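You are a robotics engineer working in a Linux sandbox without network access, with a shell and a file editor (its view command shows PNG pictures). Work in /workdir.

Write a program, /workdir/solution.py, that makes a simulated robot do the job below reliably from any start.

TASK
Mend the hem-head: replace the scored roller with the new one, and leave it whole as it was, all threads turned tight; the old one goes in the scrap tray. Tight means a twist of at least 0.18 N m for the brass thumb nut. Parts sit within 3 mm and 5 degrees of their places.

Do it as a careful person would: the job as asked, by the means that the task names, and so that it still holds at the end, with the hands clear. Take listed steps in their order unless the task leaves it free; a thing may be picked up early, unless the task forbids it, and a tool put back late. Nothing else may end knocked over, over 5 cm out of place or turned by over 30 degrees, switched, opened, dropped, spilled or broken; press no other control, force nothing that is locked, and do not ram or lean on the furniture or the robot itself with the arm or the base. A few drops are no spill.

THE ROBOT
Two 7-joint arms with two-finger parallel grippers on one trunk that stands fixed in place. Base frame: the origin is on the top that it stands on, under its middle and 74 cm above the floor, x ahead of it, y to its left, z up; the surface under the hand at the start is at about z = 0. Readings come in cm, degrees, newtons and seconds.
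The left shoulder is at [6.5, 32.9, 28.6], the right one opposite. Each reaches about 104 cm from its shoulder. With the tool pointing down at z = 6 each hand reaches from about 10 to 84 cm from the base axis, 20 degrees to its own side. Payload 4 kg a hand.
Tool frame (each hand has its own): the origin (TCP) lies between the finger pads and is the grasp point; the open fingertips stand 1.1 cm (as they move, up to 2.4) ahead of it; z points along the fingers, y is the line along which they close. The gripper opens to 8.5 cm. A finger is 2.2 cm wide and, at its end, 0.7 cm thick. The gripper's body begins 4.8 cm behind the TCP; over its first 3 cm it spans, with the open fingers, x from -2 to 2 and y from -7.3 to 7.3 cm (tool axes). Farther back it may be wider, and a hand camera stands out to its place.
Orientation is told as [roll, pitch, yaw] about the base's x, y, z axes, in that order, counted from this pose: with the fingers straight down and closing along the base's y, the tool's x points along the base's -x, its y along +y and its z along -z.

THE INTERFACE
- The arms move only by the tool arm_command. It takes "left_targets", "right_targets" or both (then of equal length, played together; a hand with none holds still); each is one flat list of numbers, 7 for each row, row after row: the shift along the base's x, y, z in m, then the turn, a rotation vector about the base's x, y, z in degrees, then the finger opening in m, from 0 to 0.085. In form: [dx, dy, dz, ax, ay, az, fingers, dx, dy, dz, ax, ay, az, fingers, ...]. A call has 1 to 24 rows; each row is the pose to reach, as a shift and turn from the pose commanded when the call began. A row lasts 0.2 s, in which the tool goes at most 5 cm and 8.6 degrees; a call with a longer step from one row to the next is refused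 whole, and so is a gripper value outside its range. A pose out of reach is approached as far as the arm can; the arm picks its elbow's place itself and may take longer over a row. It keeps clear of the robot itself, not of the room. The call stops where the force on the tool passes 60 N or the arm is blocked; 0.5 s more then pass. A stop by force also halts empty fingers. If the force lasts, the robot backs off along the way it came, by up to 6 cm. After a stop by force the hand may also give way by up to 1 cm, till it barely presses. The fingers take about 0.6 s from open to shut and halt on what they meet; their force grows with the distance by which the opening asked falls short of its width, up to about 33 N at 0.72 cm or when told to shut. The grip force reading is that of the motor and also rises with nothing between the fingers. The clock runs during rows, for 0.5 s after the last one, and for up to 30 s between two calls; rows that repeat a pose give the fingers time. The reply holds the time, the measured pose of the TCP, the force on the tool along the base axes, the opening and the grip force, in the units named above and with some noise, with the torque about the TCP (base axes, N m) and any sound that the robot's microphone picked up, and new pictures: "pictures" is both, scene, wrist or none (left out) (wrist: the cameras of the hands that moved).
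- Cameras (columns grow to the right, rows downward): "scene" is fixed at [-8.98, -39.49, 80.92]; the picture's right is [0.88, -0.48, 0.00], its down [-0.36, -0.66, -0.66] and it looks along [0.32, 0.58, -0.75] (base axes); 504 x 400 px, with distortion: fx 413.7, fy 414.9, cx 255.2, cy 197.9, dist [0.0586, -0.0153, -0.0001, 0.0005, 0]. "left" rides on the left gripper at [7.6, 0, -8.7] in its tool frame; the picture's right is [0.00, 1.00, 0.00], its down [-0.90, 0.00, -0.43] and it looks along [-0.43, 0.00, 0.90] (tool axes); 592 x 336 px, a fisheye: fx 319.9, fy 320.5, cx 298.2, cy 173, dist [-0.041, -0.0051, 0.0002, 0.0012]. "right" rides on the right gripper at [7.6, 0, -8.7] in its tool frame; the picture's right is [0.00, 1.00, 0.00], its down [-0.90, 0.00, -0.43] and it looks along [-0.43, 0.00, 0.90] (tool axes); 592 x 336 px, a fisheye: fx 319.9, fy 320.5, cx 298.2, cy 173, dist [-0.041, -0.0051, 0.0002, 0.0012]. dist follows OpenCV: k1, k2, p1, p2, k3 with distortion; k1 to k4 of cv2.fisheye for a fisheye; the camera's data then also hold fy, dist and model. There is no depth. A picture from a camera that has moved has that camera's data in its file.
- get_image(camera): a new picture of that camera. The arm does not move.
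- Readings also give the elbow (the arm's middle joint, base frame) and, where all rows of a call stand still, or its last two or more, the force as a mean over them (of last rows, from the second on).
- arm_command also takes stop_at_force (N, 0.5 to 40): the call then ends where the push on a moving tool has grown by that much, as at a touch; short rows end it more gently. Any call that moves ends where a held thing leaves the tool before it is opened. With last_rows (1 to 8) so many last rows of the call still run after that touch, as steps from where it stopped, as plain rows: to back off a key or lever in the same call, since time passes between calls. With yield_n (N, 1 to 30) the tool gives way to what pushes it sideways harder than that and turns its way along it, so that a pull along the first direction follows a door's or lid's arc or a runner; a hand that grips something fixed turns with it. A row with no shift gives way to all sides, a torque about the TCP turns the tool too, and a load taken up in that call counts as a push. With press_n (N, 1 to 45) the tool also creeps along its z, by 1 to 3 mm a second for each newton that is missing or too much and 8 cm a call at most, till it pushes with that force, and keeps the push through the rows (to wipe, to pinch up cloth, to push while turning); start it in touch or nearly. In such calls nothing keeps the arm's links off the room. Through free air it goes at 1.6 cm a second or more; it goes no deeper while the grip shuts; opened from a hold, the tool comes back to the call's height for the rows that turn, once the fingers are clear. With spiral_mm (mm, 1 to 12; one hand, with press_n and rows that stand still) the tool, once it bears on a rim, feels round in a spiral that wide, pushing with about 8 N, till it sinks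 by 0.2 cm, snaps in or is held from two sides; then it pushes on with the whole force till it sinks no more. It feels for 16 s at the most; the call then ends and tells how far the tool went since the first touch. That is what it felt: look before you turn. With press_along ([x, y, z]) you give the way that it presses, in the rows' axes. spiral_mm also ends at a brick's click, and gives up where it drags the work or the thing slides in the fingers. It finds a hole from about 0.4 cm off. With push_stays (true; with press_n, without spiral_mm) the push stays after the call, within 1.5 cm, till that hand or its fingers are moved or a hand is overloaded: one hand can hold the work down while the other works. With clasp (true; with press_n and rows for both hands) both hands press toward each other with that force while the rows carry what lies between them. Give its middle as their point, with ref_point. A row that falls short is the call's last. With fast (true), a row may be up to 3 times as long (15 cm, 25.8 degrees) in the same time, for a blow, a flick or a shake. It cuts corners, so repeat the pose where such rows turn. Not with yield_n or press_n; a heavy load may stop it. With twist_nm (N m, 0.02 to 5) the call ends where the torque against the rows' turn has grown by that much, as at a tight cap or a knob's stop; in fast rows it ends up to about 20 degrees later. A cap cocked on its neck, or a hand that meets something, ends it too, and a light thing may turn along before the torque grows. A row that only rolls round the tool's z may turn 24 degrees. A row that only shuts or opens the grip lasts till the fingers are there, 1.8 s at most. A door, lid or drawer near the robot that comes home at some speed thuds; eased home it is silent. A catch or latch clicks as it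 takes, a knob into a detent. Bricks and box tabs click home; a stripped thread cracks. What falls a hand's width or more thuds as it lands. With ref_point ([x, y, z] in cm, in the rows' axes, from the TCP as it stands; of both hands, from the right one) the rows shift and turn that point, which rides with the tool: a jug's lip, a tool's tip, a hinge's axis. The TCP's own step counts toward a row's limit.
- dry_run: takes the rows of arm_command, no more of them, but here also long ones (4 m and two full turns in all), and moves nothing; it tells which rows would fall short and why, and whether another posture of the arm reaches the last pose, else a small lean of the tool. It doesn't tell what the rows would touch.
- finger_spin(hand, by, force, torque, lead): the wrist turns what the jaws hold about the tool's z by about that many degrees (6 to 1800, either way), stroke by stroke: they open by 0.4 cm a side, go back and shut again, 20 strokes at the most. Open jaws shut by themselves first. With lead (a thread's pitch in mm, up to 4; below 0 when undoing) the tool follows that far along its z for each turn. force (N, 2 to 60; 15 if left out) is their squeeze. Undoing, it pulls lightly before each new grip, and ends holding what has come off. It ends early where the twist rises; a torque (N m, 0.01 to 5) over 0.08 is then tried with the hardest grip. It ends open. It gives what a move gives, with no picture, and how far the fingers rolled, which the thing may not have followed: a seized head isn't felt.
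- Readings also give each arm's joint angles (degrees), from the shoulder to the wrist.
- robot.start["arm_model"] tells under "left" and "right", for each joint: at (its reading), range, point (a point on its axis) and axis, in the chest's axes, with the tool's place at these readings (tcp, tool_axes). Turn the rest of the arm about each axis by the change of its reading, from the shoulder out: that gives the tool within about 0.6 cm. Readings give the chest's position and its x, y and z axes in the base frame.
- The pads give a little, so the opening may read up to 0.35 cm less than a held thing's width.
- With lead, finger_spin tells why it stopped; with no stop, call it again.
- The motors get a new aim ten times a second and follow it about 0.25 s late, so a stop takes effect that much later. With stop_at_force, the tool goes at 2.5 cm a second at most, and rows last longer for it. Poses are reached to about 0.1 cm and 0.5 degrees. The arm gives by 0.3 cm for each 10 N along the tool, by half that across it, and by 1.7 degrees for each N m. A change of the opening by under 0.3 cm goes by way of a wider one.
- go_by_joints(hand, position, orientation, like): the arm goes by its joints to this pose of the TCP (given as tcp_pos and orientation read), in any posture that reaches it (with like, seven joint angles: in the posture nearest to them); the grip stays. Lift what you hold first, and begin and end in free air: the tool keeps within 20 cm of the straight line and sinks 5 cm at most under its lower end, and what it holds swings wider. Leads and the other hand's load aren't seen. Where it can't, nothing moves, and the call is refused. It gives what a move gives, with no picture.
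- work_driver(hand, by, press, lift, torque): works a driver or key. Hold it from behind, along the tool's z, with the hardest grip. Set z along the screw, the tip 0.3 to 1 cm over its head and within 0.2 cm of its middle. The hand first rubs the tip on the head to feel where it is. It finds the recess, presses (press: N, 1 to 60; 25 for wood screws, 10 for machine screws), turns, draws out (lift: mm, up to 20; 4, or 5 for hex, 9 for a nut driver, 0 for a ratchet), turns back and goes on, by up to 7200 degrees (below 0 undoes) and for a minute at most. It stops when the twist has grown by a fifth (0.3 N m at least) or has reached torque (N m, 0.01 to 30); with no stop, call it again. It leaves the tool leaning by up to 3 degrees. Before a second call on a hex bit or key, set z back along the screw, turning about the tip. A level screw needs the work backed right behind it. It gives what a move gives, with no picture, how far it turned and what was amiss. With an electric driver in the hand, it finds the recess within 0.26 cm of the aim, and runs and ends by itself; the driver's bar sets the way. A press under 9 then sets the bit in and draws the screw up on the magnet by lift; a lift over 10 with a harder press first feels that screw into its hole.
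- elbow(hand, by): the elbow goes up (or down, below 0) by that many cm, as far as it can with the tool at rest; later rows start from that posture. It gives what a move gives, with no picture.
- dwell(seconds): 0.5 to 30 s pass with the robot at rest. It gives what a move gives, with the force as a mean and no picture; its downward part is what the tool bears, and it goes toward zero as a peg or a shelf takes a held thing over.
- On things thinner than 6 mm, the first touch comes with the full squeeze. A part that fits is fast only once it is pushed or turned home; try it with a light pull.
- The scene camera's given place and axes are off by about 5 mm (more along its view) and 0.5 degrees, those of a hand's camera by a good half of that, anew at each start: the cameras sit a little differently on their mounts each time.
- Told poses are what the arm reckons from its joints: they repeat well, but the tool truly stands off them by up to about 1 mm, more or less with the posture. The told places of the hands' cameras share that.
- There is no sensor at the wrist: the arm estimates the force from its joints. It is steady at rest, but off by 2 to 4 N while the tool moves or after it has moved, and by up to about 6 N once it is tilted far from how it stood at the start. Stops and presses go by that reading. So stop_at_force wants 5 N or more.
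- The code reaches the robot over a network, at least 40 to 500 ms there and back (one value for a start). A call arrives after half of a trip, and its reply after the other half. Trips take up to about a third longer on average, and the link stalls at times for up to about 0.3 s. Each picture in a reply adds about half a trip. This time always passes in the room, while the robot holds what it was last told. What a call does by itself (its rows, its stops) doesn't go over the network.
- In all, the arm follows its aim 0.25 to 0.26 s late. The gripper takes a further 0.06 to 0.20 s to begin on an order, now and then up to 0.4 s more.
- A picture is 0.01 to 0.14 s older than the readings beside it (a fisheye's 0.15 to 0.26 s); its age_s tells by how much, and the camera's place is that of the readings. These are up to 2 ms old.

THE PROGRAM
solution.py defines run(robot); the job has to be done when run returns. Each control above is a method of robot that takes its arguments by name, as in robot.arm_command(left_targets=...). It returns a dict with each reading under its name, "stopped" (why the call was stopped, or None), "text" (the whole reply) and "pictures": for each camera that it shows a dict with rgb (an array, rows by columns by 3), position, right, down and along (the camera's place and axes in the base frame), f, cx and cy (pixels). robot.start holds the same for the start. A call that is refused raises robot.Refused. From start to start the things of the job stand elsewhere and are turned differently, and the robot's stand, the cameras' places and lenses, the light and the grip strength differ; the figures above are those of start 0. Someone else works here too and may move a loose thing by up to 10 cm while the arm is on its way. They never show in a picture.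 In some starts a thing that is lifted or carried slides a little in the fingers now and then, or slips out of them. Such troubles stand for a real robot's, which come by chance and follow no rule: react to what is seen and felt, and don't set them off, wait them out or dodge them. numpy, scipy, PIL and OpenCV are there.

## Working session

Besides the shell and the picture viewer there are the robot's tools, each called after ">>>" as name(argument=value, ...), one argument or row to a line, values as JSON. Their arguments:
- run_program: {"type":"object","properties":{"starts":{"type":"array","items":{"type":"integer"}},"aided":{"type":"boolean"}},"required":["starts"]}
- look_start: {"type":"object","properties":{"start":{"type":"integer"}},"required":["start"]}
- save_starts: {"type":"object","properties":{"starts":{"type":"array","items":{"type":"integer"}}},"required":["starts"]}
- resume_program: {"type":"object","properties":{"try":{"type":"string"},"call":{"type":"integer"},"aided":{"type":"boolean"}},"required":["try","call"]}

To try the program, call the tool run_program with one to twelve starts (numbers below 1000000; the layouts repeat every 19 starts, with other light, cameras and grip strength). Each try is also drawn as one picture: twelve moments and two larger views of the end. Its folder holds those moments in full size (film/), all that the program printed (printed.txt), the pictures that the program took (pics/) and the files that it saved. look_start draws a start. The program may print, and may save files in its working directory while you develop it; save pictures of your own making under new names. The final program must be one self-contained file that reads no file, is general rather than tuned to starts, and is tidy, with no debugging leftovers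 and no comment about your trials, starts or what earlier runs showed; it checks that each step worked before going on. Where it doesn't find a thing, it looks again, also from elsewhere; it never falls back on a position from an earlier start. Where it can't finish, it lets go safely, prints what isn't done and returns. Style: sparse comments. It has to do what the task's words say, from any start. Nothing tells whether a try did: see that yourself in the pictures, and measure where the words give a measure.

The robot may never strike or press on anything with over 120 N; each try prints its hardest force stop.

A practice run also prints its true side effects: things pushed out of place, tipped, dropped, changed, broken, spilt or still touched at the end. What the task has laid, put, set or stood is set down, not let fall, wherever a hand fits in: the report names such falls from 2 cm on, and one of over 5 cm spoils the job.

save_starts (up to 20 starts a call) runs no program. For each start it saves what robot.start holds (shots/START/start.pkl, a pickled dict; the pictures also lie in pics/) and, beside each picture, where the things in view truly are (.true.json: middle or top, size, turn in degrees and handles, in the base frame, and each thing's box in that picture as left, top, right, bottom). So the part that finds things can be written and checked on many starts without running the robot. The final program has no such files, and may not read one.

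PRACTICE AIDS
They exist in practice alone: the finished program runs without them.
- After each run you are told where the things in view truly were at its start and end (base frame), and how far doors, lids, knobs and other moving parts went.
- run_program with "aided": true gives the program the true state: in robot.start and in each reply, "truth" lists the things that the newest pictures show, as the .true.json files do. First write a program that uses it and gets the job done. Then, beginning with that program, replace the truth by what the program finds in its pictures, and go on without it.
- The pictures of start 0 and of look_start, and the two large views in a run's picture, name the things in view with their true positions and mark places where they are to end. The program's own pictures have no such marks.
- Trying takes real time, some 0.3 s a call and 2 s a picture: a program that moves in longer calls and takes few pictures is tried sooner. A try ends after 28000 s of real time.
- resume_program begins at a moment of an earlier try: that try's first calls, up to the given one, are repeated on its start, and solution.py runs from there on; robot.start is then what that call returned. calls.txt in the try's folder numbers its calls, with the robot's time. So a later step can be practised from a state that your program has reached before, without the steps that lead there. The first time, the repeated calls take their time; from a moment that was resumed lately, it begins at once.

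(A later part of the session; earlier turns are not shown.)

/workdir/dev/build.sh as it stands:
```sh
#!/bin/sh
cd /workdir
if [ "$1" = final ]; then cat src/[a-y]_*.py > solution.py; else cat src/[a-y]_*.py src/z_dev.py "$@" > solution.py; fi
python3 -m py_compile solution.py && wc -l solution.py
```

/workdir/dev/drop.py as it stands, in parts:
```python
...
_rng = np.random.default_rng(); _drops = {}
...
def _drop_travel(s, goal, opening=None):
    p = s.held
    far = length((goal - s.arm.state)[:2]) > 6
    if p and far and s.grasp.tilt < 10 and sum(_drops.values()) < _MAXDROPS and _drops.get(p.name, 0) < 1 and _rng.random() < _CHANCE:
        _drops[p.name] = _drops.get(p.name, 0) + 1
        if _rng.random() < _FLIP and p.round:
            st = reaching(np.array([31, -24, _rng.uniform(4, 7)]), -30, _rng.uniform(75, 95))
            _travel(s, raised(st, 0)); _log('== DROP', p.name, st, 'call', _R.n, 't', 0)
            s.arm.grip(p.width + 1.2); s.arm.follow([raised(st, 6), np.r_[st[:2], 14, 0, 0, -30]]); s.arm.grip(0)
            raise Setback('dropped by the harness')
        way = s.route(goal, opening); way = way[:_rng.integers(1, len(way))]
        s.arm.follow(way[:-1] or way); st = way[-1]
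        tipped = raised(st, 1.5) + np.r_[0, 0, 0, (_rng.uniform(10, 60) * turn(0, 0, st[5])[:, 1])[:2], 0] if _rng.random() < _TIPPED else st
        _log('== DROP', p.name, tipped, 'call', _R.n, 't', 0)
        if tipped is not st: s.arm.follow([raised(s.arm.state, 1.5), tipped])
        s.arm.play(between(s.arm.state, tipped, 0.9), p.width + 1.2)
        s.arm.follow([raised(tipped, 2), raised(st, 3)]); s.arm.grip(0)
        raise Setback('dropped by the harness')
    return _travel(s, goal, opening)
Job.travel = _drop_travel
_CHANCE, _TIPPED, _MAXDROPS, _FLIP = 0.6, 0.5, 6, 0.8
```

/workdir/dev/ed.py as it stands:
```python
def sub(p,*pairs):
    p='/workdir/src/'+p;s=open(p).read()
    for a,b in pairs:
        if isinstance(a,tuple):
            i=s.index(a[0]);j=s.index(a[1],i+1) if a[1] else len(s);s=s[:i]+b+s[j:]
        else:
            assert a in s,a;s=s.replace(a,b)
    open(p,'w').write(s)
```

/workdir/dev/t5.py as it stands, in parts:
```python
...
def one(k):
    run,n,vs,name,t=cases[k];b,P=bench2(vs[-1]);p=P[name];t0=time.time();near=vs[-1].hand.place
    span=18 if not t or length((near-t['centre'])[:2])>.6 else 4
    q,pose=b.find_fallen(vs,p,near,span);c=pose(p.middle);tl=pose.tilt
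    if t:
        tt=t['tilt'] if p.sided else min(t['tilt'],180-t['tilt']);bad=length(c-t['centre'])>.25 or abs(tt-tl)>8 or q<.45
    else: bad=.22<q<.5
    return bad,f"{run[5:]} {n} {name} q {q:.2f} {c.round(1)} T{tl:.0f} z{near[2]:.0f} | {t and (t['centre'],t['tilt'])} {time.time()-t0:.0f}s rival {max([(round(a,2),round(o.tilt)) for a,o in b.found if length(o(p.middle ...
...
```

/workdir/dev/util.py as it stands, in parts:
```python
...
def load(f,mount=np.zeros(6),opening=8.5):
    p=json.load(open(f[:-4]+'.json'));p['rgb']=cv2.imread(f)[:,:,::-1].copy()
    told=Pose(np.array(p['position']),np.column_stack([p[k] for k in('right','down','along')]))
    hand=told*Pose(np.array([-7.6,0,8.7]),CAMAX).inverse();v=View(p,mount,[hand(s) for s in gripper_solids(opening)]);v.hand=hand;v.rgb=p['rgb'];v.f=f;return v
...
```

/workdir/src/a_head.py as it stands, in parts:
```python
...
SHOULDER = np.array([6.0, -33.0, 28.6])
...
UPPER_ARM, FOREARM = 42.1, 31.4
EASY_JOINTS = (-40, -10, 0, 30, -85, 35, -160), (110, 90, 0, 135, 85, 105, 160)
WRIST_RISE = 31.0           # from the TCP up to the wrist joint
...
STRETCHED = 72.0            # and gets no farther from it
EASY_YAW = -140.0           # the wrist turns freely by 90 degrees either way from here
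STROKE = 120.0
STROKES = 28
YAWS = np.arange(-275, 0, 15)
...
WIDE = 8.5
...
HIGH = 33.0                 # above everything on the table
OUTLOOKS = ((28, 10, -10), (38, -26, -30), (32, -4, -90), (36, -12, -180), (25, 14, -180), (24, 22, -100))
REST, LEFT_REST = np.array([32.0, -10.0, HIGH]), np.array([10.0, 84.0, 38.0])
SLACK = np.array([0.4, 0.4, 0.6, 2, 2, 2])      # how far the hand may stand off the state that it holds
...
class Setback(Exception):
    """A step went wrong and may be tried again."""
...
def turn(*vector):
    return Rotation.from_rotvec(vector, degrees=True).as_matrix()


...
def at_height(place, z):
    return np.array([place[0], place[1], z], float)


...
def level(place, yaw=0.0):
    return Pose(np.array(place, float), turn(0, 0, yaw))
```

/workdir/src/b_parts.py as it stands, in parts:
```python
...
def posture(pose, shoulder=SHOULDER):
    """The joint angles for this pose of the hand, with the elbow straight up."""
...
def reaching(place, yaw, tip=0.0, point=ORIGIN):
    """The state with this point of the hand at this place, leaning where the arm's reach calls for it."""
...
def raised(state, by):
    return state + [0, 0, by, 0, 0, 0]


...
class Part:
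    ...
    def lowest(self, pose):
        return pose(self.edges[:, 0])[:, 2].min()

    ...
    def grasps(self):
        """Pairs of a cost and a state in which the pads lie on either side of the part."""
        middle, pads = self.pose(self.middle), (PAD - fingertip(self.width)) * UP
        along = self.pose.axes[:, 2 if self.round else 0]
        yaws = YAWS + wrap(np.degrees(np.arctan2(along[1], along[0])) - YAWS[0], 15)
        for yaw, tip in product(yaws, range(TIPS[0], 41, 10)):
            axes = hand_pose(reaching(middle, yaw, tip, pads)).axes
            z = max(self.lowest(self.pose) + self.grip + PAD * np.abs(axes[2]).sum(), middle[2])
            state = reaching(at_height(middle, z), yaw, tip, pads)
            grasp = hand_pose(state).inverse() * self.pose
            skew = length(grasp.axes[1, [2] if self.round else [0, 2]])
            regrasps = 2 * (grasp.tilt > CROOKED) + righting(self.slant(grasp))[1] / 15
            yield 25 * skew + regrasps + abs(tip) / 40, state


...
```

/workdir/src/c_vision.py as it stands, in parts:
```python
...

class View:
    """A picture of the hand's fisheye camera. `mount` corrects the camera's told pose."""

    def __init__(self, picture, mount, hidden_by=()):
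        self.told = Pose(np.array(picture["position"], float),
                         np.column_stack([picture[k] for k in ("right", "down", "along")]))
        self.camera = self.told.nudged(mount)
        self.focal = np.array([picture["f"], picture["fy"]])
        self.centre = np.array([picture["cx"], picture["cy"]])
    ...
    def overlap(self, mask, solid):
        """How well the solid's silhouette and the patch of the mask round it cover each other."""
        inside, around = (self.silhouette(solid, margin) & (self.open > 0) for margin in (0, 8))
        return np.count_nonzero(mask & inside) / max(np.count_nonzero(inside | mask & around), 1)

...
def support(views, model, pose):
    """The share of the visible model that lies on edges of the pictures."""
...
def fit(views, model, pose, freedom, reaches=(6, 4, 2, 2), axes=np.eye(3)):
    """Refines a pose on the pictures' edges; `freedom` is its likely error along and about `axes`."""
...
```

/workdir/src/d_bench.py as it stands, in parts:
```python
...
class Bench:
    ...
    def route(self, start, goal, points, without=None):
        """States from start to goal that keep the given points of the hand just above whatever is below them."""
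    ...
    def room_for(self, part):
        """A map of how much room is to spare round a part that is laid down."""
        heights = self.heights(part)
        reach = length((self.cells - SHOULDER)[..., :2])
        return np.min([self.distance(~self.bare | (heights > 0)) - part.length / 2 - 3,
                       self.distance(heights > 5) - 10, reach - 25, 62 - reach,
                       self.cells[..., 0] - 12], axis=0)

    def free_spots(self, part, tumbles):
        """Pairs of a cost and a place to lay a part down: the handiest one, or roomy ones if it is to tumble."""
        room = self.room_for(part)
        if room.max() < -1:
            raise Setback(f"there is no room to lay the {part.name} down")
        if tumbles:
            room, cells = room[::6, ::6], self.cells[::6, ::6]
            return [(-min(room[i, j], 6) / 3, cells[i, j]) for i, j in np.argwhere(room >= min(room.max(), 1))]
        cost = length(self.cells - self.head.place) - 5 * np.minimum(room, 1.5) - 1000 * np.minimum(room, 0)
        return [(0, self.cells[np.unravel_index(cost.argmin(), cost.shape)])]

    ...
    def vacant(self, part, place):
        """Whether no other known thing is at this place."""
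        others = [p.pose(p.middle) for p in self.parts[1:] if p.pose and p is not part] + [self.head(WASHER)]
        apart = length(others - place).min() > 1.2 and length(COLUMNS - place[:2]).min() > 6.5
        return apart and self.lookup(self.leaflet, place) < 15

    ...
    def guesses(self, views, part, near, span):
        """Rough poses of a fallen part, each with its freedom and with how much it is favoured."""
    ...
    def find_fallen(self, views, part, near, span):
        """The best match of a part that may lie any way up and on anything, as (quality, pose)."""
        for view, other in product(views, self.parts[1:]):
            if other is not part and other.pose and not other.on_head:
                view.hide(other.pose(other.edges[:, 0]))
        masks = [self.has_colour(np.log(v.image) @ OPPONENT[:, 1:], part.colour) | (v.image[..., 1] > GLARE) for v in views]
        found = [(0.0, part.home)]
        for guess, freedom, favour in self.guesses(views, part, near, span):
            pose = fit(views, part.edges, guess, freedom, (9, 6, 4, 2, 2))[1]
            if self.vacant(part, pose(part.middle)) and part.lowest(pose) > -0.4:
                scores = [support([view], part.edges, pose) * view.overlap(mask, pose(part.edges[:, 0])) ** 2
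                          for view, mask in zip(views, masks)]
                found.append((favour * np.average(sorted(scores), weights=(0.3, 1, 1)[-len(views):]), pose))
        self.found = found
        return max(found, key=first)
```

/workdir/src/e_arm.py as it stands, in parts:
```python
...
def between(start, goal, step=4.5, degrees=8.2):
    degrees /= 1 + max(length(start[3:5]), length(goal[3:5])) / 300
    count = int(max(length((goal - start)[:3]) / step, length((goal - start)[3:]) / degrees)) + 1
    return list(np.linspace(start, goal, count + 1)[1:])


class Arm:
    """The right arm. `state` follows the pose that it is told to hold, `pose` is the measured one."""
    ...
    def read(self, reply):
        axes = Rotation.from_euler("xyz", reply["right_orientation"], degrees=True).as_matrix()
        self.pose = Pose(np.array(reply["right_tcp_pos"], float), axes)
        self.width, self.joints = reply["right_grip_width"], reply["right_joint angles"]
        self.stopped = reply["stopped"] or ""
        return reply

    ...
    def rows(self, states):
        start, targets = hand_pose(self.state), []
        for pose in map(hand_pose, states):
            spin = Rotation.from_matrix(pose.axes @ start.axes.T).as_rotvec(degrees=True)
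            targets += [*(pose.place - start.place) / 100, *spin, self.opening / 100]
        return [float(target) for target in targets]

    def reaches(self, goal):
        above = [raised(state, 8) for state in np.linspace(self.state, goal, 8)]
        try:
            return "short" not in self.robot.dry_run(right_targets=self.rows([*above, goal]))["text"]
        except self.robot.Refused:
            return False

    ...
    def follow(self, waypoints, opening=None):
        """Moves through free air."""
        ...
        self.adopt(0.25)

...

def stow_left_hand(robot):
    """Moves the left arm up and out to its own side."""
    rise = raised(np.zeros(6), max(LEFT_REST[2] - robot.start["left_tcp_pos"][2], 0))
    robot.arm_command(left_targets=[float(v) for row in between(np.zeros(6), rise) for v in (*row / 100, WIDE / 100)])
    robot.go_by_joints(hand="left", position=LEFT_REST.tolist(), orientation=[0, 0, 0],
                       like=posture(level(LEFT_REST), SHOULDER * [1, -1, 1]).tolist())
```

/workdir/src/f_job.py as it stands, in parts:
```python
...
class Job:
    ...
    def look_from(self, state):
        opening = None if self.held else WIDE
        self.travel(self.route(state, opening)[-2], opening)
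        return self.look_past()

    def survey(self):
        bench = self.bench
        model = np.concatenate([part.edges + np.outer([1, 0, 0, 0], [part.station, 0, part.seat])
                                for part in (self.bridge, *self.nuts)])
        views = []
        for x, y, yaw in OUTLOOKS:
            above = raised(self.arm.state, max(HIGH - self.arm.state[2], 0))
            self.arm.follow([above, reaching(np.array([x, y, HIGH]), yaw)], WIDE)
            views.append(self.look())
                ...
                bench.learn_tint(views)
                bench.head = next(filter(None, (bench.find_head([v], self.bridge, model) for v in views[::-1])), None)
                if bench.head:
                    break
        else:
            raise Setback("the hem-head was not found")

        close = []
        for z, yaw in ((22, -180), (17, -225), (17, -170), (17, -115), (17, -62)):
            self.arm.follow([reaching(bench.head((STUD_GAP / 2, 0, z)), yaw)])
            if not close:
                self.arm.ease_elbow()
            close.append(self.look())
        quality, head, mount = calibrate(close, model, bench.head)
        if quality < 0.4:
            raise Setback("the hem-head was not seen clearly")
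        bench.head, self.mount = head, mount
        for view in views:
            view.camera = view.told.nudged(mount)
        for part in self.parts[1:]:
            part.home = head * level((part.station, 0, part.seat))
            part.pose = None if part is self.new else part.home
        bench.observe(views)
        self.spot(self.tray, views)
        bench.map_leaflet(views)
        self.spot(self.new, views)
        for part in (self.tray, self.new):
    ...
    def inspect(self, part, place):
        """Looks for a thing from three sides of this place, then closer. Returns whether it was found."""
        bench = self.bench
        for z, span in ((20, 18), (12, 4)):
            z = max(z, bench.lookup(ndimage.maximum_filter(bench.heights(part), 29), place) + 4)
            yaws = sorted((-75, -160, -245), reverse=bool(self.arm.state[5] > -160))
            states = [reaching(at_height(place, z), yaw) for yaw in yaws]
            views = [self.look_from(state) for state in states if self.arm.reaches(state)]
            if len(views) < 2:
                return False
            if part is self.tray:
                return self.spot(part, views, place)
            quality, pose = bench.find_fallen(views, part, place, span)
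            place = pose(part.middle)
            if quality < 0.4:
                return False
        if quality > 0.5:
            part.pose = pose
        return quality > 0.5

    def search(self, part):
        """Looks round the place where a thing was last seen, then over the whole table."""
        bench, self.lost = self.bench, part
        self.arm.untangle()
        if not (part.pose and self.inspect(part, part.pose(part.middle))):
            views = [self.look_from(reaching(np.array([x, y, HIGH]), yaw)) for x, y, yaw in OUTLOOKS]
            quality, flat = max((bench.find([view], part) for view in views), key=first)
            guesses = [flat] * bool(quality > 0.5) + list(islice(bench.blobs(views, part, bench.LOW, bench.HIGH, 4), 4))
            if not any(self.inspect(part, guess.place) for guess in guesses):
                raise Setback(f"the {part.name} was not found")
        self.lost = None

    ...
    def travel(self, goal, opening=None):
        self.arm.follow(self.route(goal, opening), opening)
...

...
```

```bash
cd /workdir && cat > /tmp/e.py <<'E'
exec(open('dev/ed.py').read())
sub('d_bench.py',(("        found = [(0.0, part.home)]\n        for guess, freedom",None),'''        found = [(0.0, 0.0, part.home)]
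        for guess, freedom, favour in self.guesses(views, part, near, span):
            pose = fit(views, part.edges, guess, freedom, (9, 6, 4, 2, 2))[1]
            if self.vacant(part, pose(part.middle)) and part.lowest(pose) > -0.4:
                edges = np.array([support([view], part.edges, pose) for view in views])
                areas = np.array([view.overlap(mask, pose(part.edges[:, 0])) for view, mask in zip(views, masks)])
                found.append((favour * lenient_mean(edges * areas ** 2), lenient_mean(edges * np.minimum(2 * areas, 1)), pose))
        return max(found, key=first)[1:]


'''),
("        if room.max() < -1:\n            raise Setback(f\"there is no room to lay the {part.name} down\")\n","        if room.max() < -2.5:\n            raise Setback(f\"there is no room to lay the {part.name} down\")\n"),
("                       self.cells[..., 0] - 12], axis=0)","                       self.cells[..., 0] - 12, 52 - self.cells[..., 0], self.cells[..., 1] + 42], axis=0)"))
sub('c_vision.py',("class View:",'''def lenient_mean(scores):
    """A mean over views that makes little of the worst, in which the thing may be hidden."""
    return (scores.sum() - 0.8 * scores.min()) / (len(scores) - 0.8)


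class View:'''))
sub('a_head.py',("EASY_JOINTS = (-40, -10, 0, 30, -85, 35, -160), (110, 90, 0, 135, 85, 105, 160)","EASY_JOINTS = (15, -10, 0, 30, -85, 20, -160), (100, 90, 0, 140, 85, 105, 160)"))
sub('b_parts.py',("regrasps = 2 * (grasp","regrasps = 6 * (grasp"))
sub('f_job.py',("        self.travel(self.route(state, opening)[-2], opening)\n","        self.travel(np.maximum(state, self.route(state, opening)[-2]), opening)\n"),
("    def survey(self):",'''    def look_round(self, states):
        """Views from those of these states that the arm gets to."""
        views = []
        for state in states:
            with suppress(Setback):
                views.append(self.look_from(state))
        return views

    def survey(self):'''),
("""            states = [reaching(at_height(place, z), yaw) for yaw in yaws]
            views = [self.look_from(state) for state in states if self.arm.reaches(state)]
""","""            views = self.look_round([reaching(at_height(place, z), yaw) for yaw in yaws])
"""),
("views = [self.look_from(reaching(np.array([x, y, HIGH]), yaw)) for x, y, yaw in OUTLOOKS]","views = self.look_round([reaching(np.array([x, y, HIGH]), yaw) for x, y, yaw in OUTLOOKS])"),
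("            if quality < 0.4:\n                return False\n        if quality > 0.5:\n            part.pose = pose\n        return quality > 0.5","            if quality < needed:\n                return False\n        part.pose = pose\n        return True"),
("for z, span in ((20, 18), (12, 4)):","for z, span, needed in ((20, 18, 0.35), (12, 4, 0.45)):"))
s=open('dev/t5.py').read()
i=s.index(" rival {");j=s.index('",[crop');s=s[:i]+s[j:]
s=s.replace("q<.45","q<.6").replace("bad=.22<q<.5","bad=.2<q<.6")
open('dev/t5.py','w').write(s)
E
python3 /tmp/e.py
cat > dev/exp_left.py <<'E'
def run(robot):
    arm = Arm(robot)
    stow_left_hand(robot)
    arm.follow([raised(arm.state, 5), reaching(np.array([26, 20, 30.]), -140), reaching(np.array([25, 31, 22.]), -140)])
    SH = SHOULDER * [1, -1, 1]
    for az, r, z in ((100, 45, 38), (85, 51, 38), (85, 25, 38), (70, 45, 38), (70, 25, 38), (55, 25, 45), (40, 15, 55), (20, 12, 58), (130, 35, 45), (150, 30, 45)):
        p = at_height(SH + r * turn(0, 0, az)[:, 0], z); like = posture(level(p, az - 120), SH)
        try: o = robot.go_by_joints(hand="left", position=p.tolist(), orientation=[0, 0, az - 120], like=like.tolist())
        except robot.Refused as e: print(az, r, str(e)[:80]); continue
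        out = []
        for y, zz, yaw in ((33.2, 14, -200), (33.2, 14, -140), (33.2, 14, -80), (33.2, 17, -140), (33.2, 17, -80), (33.2, 20, -80), (29, 17, -62)):
            st = [np.r_[25, y, zz, 0, 0, yaw]] + [np.r_[x, y, zz, 0, 0, yaw] for x in np.arange(21, 14, -0.33)]
            t = robot.dry_run(right_targets=arm.rows(st))['text']
            import re
            m = re.search(r'row (\d+)', t); out.append(round(21 - 0.33 * (int(m[1]) - 2), 1) if m else 0)
        print(az, r, np.round(o['left_joint angles'][:4]), out)
E
dev/build.sh dev/exp_left.py; export OMP_NUM_THREADS=1; python3 dev/t5.py 'runs/01[567]*' | cut -c5-
```

```text
1376 solution.py
start0 179 bridge q 0.00 [19.   9.6 10.6] T0 z23 | ([38.0, -11.8, 5.2], 90) 4s
start0 210 bridge q 0.12 [ 37.4 -10.2   5.2] T90 z23 | ([38.0, -11.8, 5.2], 90) 5s
start0 116 post nut q 0.59 [ 29.4 -23.1   1.5] T90 z12 | ([29.5, -23.1, 1.5], 90) 4s
start2 284 spacer q 0.56 [22.3 -2.9  2.6] T8 z15 | ([22.2, -2.9, 2.6], 0) 5s
start2 414 new roller q 0.30 [28.7  8.4  3.3] T70 z12 | None 4s
start2 477 new roller q 0.24 [28.   8.3  4.9] T37 z12 | None 4s
ases; bad 6 good q [0.6  0.63 0.75]
```

>>> run_program(
  starts=[4],
  aided=true,
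)

```text
start 4: the program ran to its end; ended at 28 s after 35 calls; force stops 0; side effects: none; picture: runs/018_start4/film.png
truly, at the start (base frame, cm): new roller middle [5.8, 14.2, 1.0], turned 132.0 degrees; bevelled pre-hem roller middle [19.0, 26.0, 9.0], turned -90.0 degrees; blue bearing bridge middle [19.0, 29.6, 10.6], turned -90.0 degrees; brass thumb nut middle [19.0, 26.0, 12.1], turned -90.0 degrees; brass thumb nut middle [19.0, 33.2, 12.1], turned -90.0 degrees; scored roller middle [19.0, 26.0, 5.9], turned -90.0 degrees; scrap tray top [17.0, -0.3, 0.4], turned 58.0 degrees; leaflet middle [44.1, 31.3, 13.3], turned -85.0 degrees; scrap tray middle [17.0, -0.3, 1.4], turned 58.0 degrees
truly, at the end (base frame, cm): new roller middle [5.8, 14.2, 1.0], turned 132.0 degrees; bevelled pre-hem roller middle [19.0, 26.0, 9.0], turned -90.0 degrees; blue bearing bridge middle [19.0, 29.6, 10.6], turned -90.0 degrees; brass thumb nut middle [19.0, 26.0, 12.1], turned -90.0 degrees; brass thumb nut middle [19.0, 33.2, 12.1], turned -90.0 degrees; scored roller middle [19.0, 26.0, 5.9], turned -90.0 degrees; scrap tray top [17.0, -0.3, 0.4], turned 58.0 degrees; leaflet middle [44.1, 31.3, 13.3], turned -85.0 degrees; scrap tray middle [17.0, -0.3, 1.4], turned 58.0 degrees
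100 45 it found no way there; nothing moved
85 51 it found no way there; nothing moved
85 25 it found no way there; nothing moved
70 45 [-28.  31.  76.  72.] [21.0, 21.0, 21.0, 21.0, 21.0, 21.0, 18.4]
70 25 [-46. -10.  19. 102.] [17.0, 16.7, 19.0, 17.0, 18.7, 19.0, 18.7]
55 25 [-59.  -8.  -4.  88.] [17.4, 16.7, 19.0, 17.0, 18.7, 19.0, 19.0]
40 15 it found no way there; nothing moved
20 12 it found no way there; nothing moved
130 35 it found no way there; nothing moved
150 30 it found no way there; nothing moved
```

```bash
cd /workdir && python3 - <<'E'
import pickle,glob
s=pickle.load(open('shots/4/start.pkl','rb'));m=s['arm_model']['left'];print(m['at'],m['axis'],s['left_tcp_pos'],s['left_orientation'])
E
grep go_by runs/018_start4/log.txt | sed -E 's/.* j / /'; grep -h -m1 go_by runs/017*/log.txt | sed -E 's/.* j / /'
```

```text
[-2.19, 4.47, 20.89, 91.42, -1.59, 84.35, -156.84] [[0.0, 0.0, -1.0], [-0.0382, 0.9993, 0.0], [0.0779, 0.003, 0.997], [-0.3909, 0.92, 0.0278], [0.9149, 0.3917, -0.0975], [-0.3936, 0.9193, 0.0002], [0.0008, 0.0005, -1.0]] [38.5, 45.43, 36.48] [0.0, 0.0, 0.0]
 [-56, 37, 67, 57, -34, 104, -71] 
 [-57, 37, 66, 57, -34, 104, -71] 
 [-57, 36, 66, 57, -34, 104, -71] 
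 [-56, 37, 67, 57, -35, 104, -71] 
```

```bash
cd /workdir && cat > /tmp/e.py <<'E'
exec(open('dev/ed.py').read())
sub('e_arm.py',("""    robot.go_by_joints(hand="left", position=LEFT_REST.tolist(), orientation=[0, 0, 0],
                       like=posture(level(LEFT_REST), SHOULDER * [1, -1, 1]).tolist())
""","""    joints = posture(level(LEFT_REST), SHOULDER * [1, -1, 1]) * [-1, 1, -1, 1, -1, 1, -1]
    robot.go_by_joints(hand="left", position=LEFT_REST.tolist(), orientation=[0, 0, 0], like=joints.tolist())
"""))
E
python3 /tmp/e.py; sed -i 's/like = posture(level(p, az - 120), SH)/like = posture(level(p, az - 120), SH) * [-1, 1, -1, 1, -1, 1, -1]/; s/for az, r, z in .*/for az, r, z in ((100, 45, 38), (85, 60, 30), (85, 51, 38), (85, 25, 38), (70, 45, 38), (50, 30, 50), (35, 25, 50), (115, 50, 35), (130, 45, 38), (150, 40, 40)):/' dev/exp_left.py; dev/build.sh dev/exp_left.py
```

```text
1376 solution.py
```

>>> run_program(
  starts=[4],
  aided=true,
)

```text
start 4: the program ran to its end; ended at 55 s after 84 calls; force stops 0; side effects: none; picture: runs/019_start4/film.png
truly, at the start (base frame, cm): new roller middle [5.8, 14.2, 1.0], turned 132.0 degrees; bevelled pre-hem roller middle [19.0, 26.0, 9.0], turned -90.0 degrees; blue bearing bridge middle [19.0, 29.6, 10.6], turned -90.0 degrees; brass thumb nut middle [19.0, 26.0, 12.1], turned -90.0 degrees; brass thumb nut middle [19.0, 33.2, 12.1], turned -90.0 degrees; scored roller middle [19.0, 26.0, 5.9], turned -90.0 degrees; scrap tray top [17.0, -0.3, 0.4], turned 58.0 degrees; leaflet middle [44.1, 31.3, 13.3], turned -85.0 degrees; scrap tray middle [17.0, -0.3, 1.4], turned 58.0 degrees
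truly, at the end (base frame, cm): new roller middle [5.8, 14.2, 1.0], turned 132.0 degrees; bevelled pre-hem roller middle [19.0, 26.0, 9.0], turned -90.0 degrees; blue bearing bridge middle [19.0, 29.6, 10.6], turned -90.0 degrees; brass thumb nut middle [19.0, 26.0, 12.1], turned -90.0 degrees; brass thumb nut middle [19.0, 33.2, 12.1], turned -90.0 degrees; scored roller middle [19.0, 26.0, 5.9], turned -90.0 degrees; scrap tray top [17.0, -0.3, 0.4], turned 58.0 degrees; leaflet middle [44.1, 31.3, 13.3], turned -85.0 degrees; scrap tray middle [17.0, -0.3, 1.4], turned 58.0 degrees
100 45 [-98.  19.   4.  70.] [17.4, 16.7, 19.0, 17.0, 18.7, 19.4, 19.4]
85 60 [-86.  43.  -1.  45.] [17.4, 16.7, 19.0, 17.0, 19.0, 19.4, 19.4]
85 51 [-85.  28.  -0.  56.] [17.4, 16.7, 19.0, 17.0, 19.0, 19.4, 19.4]
85 25 [-84.  -9.   2. 101.] [17.4, 16.7, 19.0, 17.0, 19.0, 19.4, 19.4]
70 45 [-70.  19.   1.  70.] [17.4, 16.7, 19.0, 17.0, 18.7, 19.0, 19.0]
50 30 [-52.   0.  -2.  70.] [17.0, 16.7, 19.0, 17.0, 18.7, 19.0, 19.0]
35 25 [-36.  -6.  -1.  76.] [16.7, 16.4, 19.0, 16.7, 18.7, 18.7, 18.7]
115 50 [-112.   26.    4.   65.] [17.4, 16.4, 19.0, 16.7, 18.7, 19.0, 19.0]
130 45 [-128.   18.    4.   70.] [17.4, 16.1, 19.0, 16.1, 18.7, 19.0, 18.7]
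150 40 [-149.   12.    2.   76.] [17.0, 15.7, 19.0, 15.7, 18.7, 18.7, 18.4]
```

```bash
cd /workdir && cat > /tmp/e.py <<'E'
exec(open('dev/ed.py').read())
sub('e_arm.py',(("def stow_left_hand",None),'''def stow_left_hand(robot):
    """Moves the left arm up and out to its own side, with its elbow straight up."""
    shift = np.r_[LEFT_REST - robot.start["left_tcp_pos"], 0, 0, 0]
    rise = raised(np.zeros(6), max(shift[2], 0))
    rows = between(np.zeros(6), rise) + between(rise, shift)
    robot.arm_command(left_targets=[float(v) for row in rows for v in (*row / 100, WIDE / 100)])
    joints = posture(level(LEFT_REST), SHOULDER * [1, -1, 1]) * [-1, 1, -1, 1, -1, 1, -1]
    with suppress(robot.Refused):
        robot.go_by_joints(hand="left", position=LEFT_REST.tolist(), orientation=[0, 0, 0], like=joints.tolist())


'''))
sub('a_head.py',("np.array([10.0, 84.0, 38.0])","np.array([21.0, 75.0, 38.0])"),("EASY_YAW = -140.0 ","EASY_YAW = -150.0 "),("by 90 degrees either","by 80 degrees either"),("STROKE = 120.0","STROKE = 110.0"),("STROKES = 28","STROKES = 30"))
sub('f_job.py',("((22, -180), (17, -225), (17, -170), (17, -115), (17, -62))","((22, -180), (17, -235), (17, -185), (17, -135), (17, -82))"))
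s=open('/workdir/dev/drop.py').read()
s=s.replace("np.array([31, -24, _rng.uniform(4, 7)]), -30,","np.array([44, -28, _rng.uniform(4, 7)]), -232,").replace("14, 0, 0, -30]","14, 0, 0, -230]").replace("0.6, 0.5, 6, 0.8","0.6, 0.5, 7, 0.5")
open('/workdir/dev/drop.py','w').write(s)
E
python3 /tmp/e.py; dev/build.sh dev/drop.py
```

```text
1387 solution.py
```

>>> run_program(
  starts=[2,4,6,11,17],
  aided=true,
)

```text
start 2: the program ran to its end; ended at 462 s after 314 calls; force stops 0; side effects: none; picture: runs/020_start2/film.png
truly, at the start (base frame, cm): new roller middle [24.1, -3.2, 1.0], turned -87.0 degrees; bevelled pre-hem roller middle [19.0, 16.0, 9.0], turned -90.0 degrees; blue bearing bridge middle [19.0, 19.6, 10.6], turned -90.0 degrees; brass thumb nut middle [19.0, 16.0, 12.1], turned -90.0 degrees; brass thumb nut middle [19.0, 23.2, 12.1], turned -90.0 degrees; scored roller middle [19.0, 16.0, 5.9], turned -90.0 degrees; scrap tray top [11.0, -16.0, 0.4], turned -90.0 degrees; leaflet middle [41.7, 25.1, 13.3], turned -104.0 degrees; scrap tray middle [11.0, -16.0, 1.4], turned -90.0 degrees
truly, at the end (base frame, cm): new roller middle [24.1, -3.2, 1.0], turned -87.0 degrees; bevelled pre-hem roller middle [19.0, 16.0, 9.0], turned -90.0 degrees; blue bearing bridge middle [27.1, 11.2, 1.2], turned -103.0 degrees; brass thumb nut middle [16.0, -4.4, 0.9], turned -80.0 degrees; brass thumb nut middle [17.5, 2.0, 0.9], turned -124.0 degrees; scored roller middle [19.0, 16.0, 5.9], turned -90.0 degrees; scrap tray top [11.0, -16.0, 0.4], turned -90.0 degrees; scrap tray middle [11.0, -16.0, 1.4], turned -90.0 degrees; leaflet middle [43.0, 25.2, 13.3], turned -101.0 degrees
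Trying again: dropped by the harness.
Trying again: the fingers do not get round the bridge.
Trying again: the fingers do not get round the bridge.
Trying again: a pose is out of reach.
Trying again: the place for the bridge is out of reach.
Trying again: the place for the bridge is out of reach.
Not done: the place for the bridge is out of reach.
calls 314 t 462.2 cpu 33

start 4: the program ran to its end; ended at 272 s after 360 calls; force stops 0; side effects: head nut is still touched; picture: runs/020_start4/film.png
truly, at the start (base frame, cm): new roller middle [5.8, 14.2, 1.0], turned 132.0 degrees; bevelled pre-hem roller middle [19.0, 26.0, 9.0], turned -90.0 degrees; blue bearing bridge middle [19.0, 29.6, 10.6], turned -90.0 degrees; brass thumb nut middle [19.0, 26.0, 12.1], turned -90.0 degrees; brass thumb nut middle [19.0, 33.2, 12.1], turned -90.0 degrees; scored roller middle [19.0, 26.0, 5.9], turned -90.0 degrees; scrap tray top [17.0, -0.3, 0.4], turned 58.0 degrees; leaflet middle [44.1, 31.3, 13.3], turned -85.0 degrees; scrap tray middle [17.0, -0.3, 1.4], turned 58.0 degrees
truly, at the end (base frame, cm): new roller middle [5.8, 14.2, 1.0], turned 132.0 degrees; bevelled pre-hem roller middle [19.0, 26.0, 9.0], turned -90.0 degrees; blue bearing bridge middle [19.0, 29.6, 10.6], turned -90.0 degrees; brass thumb nut middle [19.0, 26.0, 12.1], turned -90.0 degrees; brass thumb nut middle [19.0, 33.3, 17.0], turned -49.0 degrees; scored roller middle [19.0, 26.0, 5.9], turned -90.0 degrees; scrap tray top [17.0, -0.3, 0.4], turned 58.0 degrees; leaflet middle [44.1, 31.3, 13.3], turned -85.0 degrees; scrap tray middle [17.0, -0.3, 1.4], turned 58.0 degrees
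Trying again: the place for the post nut is out of reach.
Trying again: the place for the post nut is out of reach.
Trying again: the place for the post nut is out of reach.
Trying again: the place for the post nut is out of reach.
Trying again: the place for the post nut is out of reach.
Trying again: the place for the post nut is out of reach.
Not done: the place for the post nut is out of reach.
Trying again: the place for the post nut is out of reach.
Trying again: the place for the post nut is out of reach.
Trying again: the place for the post nut is out of reach.
Trying again: the place for the post nut is out of reach.
Trying again: the place for the post nut is out of reach.
Trying again: the place for the post nut is out of reach.
The hand is not clear: the place for the post nut is out of reach.
calls 360 t 267.5 cpu 7

start 6: the program ran to its end; ended at 1334 s after 769 calls; force stops 0; side effects: none; picture: runs/020_start6/film.png
truly, at the start (base frame, cm): new roller middle [28.2, 1.8, 1.0], turned -43.0 degrees; bevelled pre-hem roller middle [19.0, 16.0, 9.0], turned -90.0 degrees; blue bearing bridge middle [19.0, 19.6, 10.6], turned -90.0 degrees; brass thumb nut middle [19.0, 16.0, 12.1], turned -90.0 degrees; brass thumb nut middle [19.0, 23.2, 12.1], turned -90.0 degrees; scored roller middle [19.0, 16.0, 5.9], turned -90.0 degrees; scrap tray top [11.0, -16.0, 0.4], turned -90.0 degrees; leaflet middle [44.3, 6.4, 13.3], turned -87.0 degrees
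truly, at the end (base frame, cm): new roller middle [19.0, 16.0, 5.9], turned 166.0 degrees; bevelled pre-hem roller middle [19.0, 16.0, 9.0], turned -23.0 degrees; blue bearing bridge middle [19.0, 19.6, 10.6], turned -90.0 degrees; brass thumb nut middle [19.0, 16.0, 12.1], turned 143.0 degrees; brass thumb nut middle [48.8, -35.0, 1.2], turned -38.0 degrees; scored roller middle [10.7, -15.9, 1.4], turned -144.0 degrees; scrap tray top [11.0, -16.0, 0.4], turned -90.0 degrees; leaflet middle [44.4, 6.5, 13.3], turned -87.0 degrees; scrap tray middle [11.0, -16.0, 1.4], turned -90.0 degrees
Trying again: dropped by the harness.
Trying again: dropped by the harness.
Trying again: the shaft nut is not where it should be.
Trying again: dropped by the harness.
Trying again: dropped by the harness.
Trying again: dropped by the harness.
Trying again: dropped by the harness.
Trying again: the post nut did not go onto its seat.
Trying again: stopped in row 12 (right hand): the arm was blocked (hand on something outside); the commanded pose is now the measured one.
Trying again: stopped in row 2 (right hand): the arm was blocked; the commanded pose is now the measured one.
Trying again: stopped in row 2 (right hand): the arm was blocked; the commanded pose is now the measured one.
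Trying again: stopped in row 3 (right hand): the arm was blocked (hand on something outside); the commanded pose is now the measured one.
Trying again: stopped in row 2 (right hand): the arm was blocked; the commanded pose is now the measured one.
Not done: stopped in row 2 (right hand): the arm was blocked; the commanded pose is now the measured one.
Trying again: stopped in row 3 (right hand): the arm was blocked; the commanded pose is now the measured one.
Trying again: stopped in row 3 (right hand): the arm was blocked; the commanded pose is now the measured one.
calls 769 t 1334.1 cpu 109

start 11: the program ran to its end; ended at 1126 s after 596 calls; force stops 0; side effects: none; picture: runs/020_start11/film.png
truly, at the start (base frame, cm): new roller middle [28.5, 15.9, 1.0], turned -180.0 degrees; bevelled pre-hem roller middle [19.0, 6.0, 9.0], turned -90.0 degrees; blue bearing bridge middle [19.0, 9.6, 10.6], turned -90.0 degrees; brass thumb nut middle [19.0, 6.0, 12.1], turned -90.0 degrees; brass thumb nut middle [19.0, 13.2, 12.1], turned -90.0 degrees; scored roller middle [19.0, 6.0, 5.9], turned -90.0 degrees; scrap tray top [21.3, -15.7, 0.4], turned -7.0 degrees; leaflet middle [46.5, 11.5, 13.3], turned -96.0 degrees; scrap tray middle [21.3, -15.7, 1.4], turned -7.0 degrees
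truly, at the end (base frame, cm): new roller middle [28.5, 15.9, 1.0], turned -180.0 degrees; bronze spacer middle [38.0, -24.5, 0.6], turned 125.0 degrees; bevelled pre-hem roller middle [48.6, -40.4, 0.9], turned 68.0 degrees; blue bearing bridge middle [42.4, -30.0, 0.6], turned -155.0 degrees; brass thumb nut middle [32.0, -26.5, 0.9], turned -56.0 degrees; brass thumb nut middle [25.6, -5.5, 0.9], turned -80.0 degrees; scored roller middle [61.7, -17.4, 2.8], turned -142.0 degrees; scrap tray top [21.3, -15.7, 0.4], turned -7.0 degrees; scrap tray middle [21.3, -15.7, 1.4], turned -7.0 degrees; leaflet middle [47.6, 13.3, 13.3], turned -94.0 degrees
Trying again: a pose is out of reach.
Trying again: dropped by the harness.
Trying again: dropped by the harness.
Trying again: the fingers do not get round the bridge.
Trying again: the bridge stood on its edge.
Trying again: dropped by the harness.
Trying again: dropped by the harness.
Trying again: dropped by the harness.
Trying again: the scored roller was not found.
Trying again: the scored roller was not found.
Trying again: the scored roller was not found.
Trying again: the scored roller was not found.
Trying again: the scored roller was not found.
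Not done: the scored roller was not found.
Trying again: a pose is out of reach.
calls 596 t 1126.0 cpu 79

start 17: the program ran to its end; ended at 1254 s after 578 calls; force stops 0; side effects: none; picture: runs/020_start17/film.png
truly, at the start (base frame, cm): new roller middle [17.3, 2.4, 1.0], turned 139.0 degrees; bevelled pre-hem roller middle [19.0, 16.0, 9.0], turned -90.0 degrees; blue bearing bridge middle [19.0, 19.6, 10.6], turned -90.0 degrees; brass thumb nut middle [19.0, 16.0, 12.1], turned -90.0 degrees; brass thumb nut middle [19.0, 23.2, 12.1], turned -90.0 degrees; scored roller middle [19.0, 16.0, 5.9], turned -90.0 degrees; scrap tray top [11.0, -16.0, 0.4], turned -90.0 degrees; leaflet middle [46.5, 3.3, 13.3], turned -89.0 degrees
truly, at the end (base frame, cm): new roller middle [19.0, 16.0, 5.9], turned -127.0 degrees; bevelled pre-hem roller middle [19.0, 16.0, 9.0], turned -80.0 degrees; blue bearing bridge middle [19.0, 19.6, 10.6], turned -90.0 degrees; brass thumb nut middle [19.0, 16.0, 12.1], turned 178.0 degrees; brass thumb nut middle [19.0, 23.2, 12.1], turned -134.0 degrees; scored roller middle [11.2, -15.6, 1.4], turned -113.0 degrees; scrap tray top [11.0, -16.0, 0.4], turned -90.0 degrees; leaflet middle [46.9, 4.0, 13.3], turned -88.0 degrees; scrap tray middle [11.0, -16.0, 1.4], turned -90.0 degrees
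Trying again: dropped by the harness.
Trying again: dropped by the harness.
Trying again: dropped by the harness.
calls 578 t 1254.1 cpu 41
```

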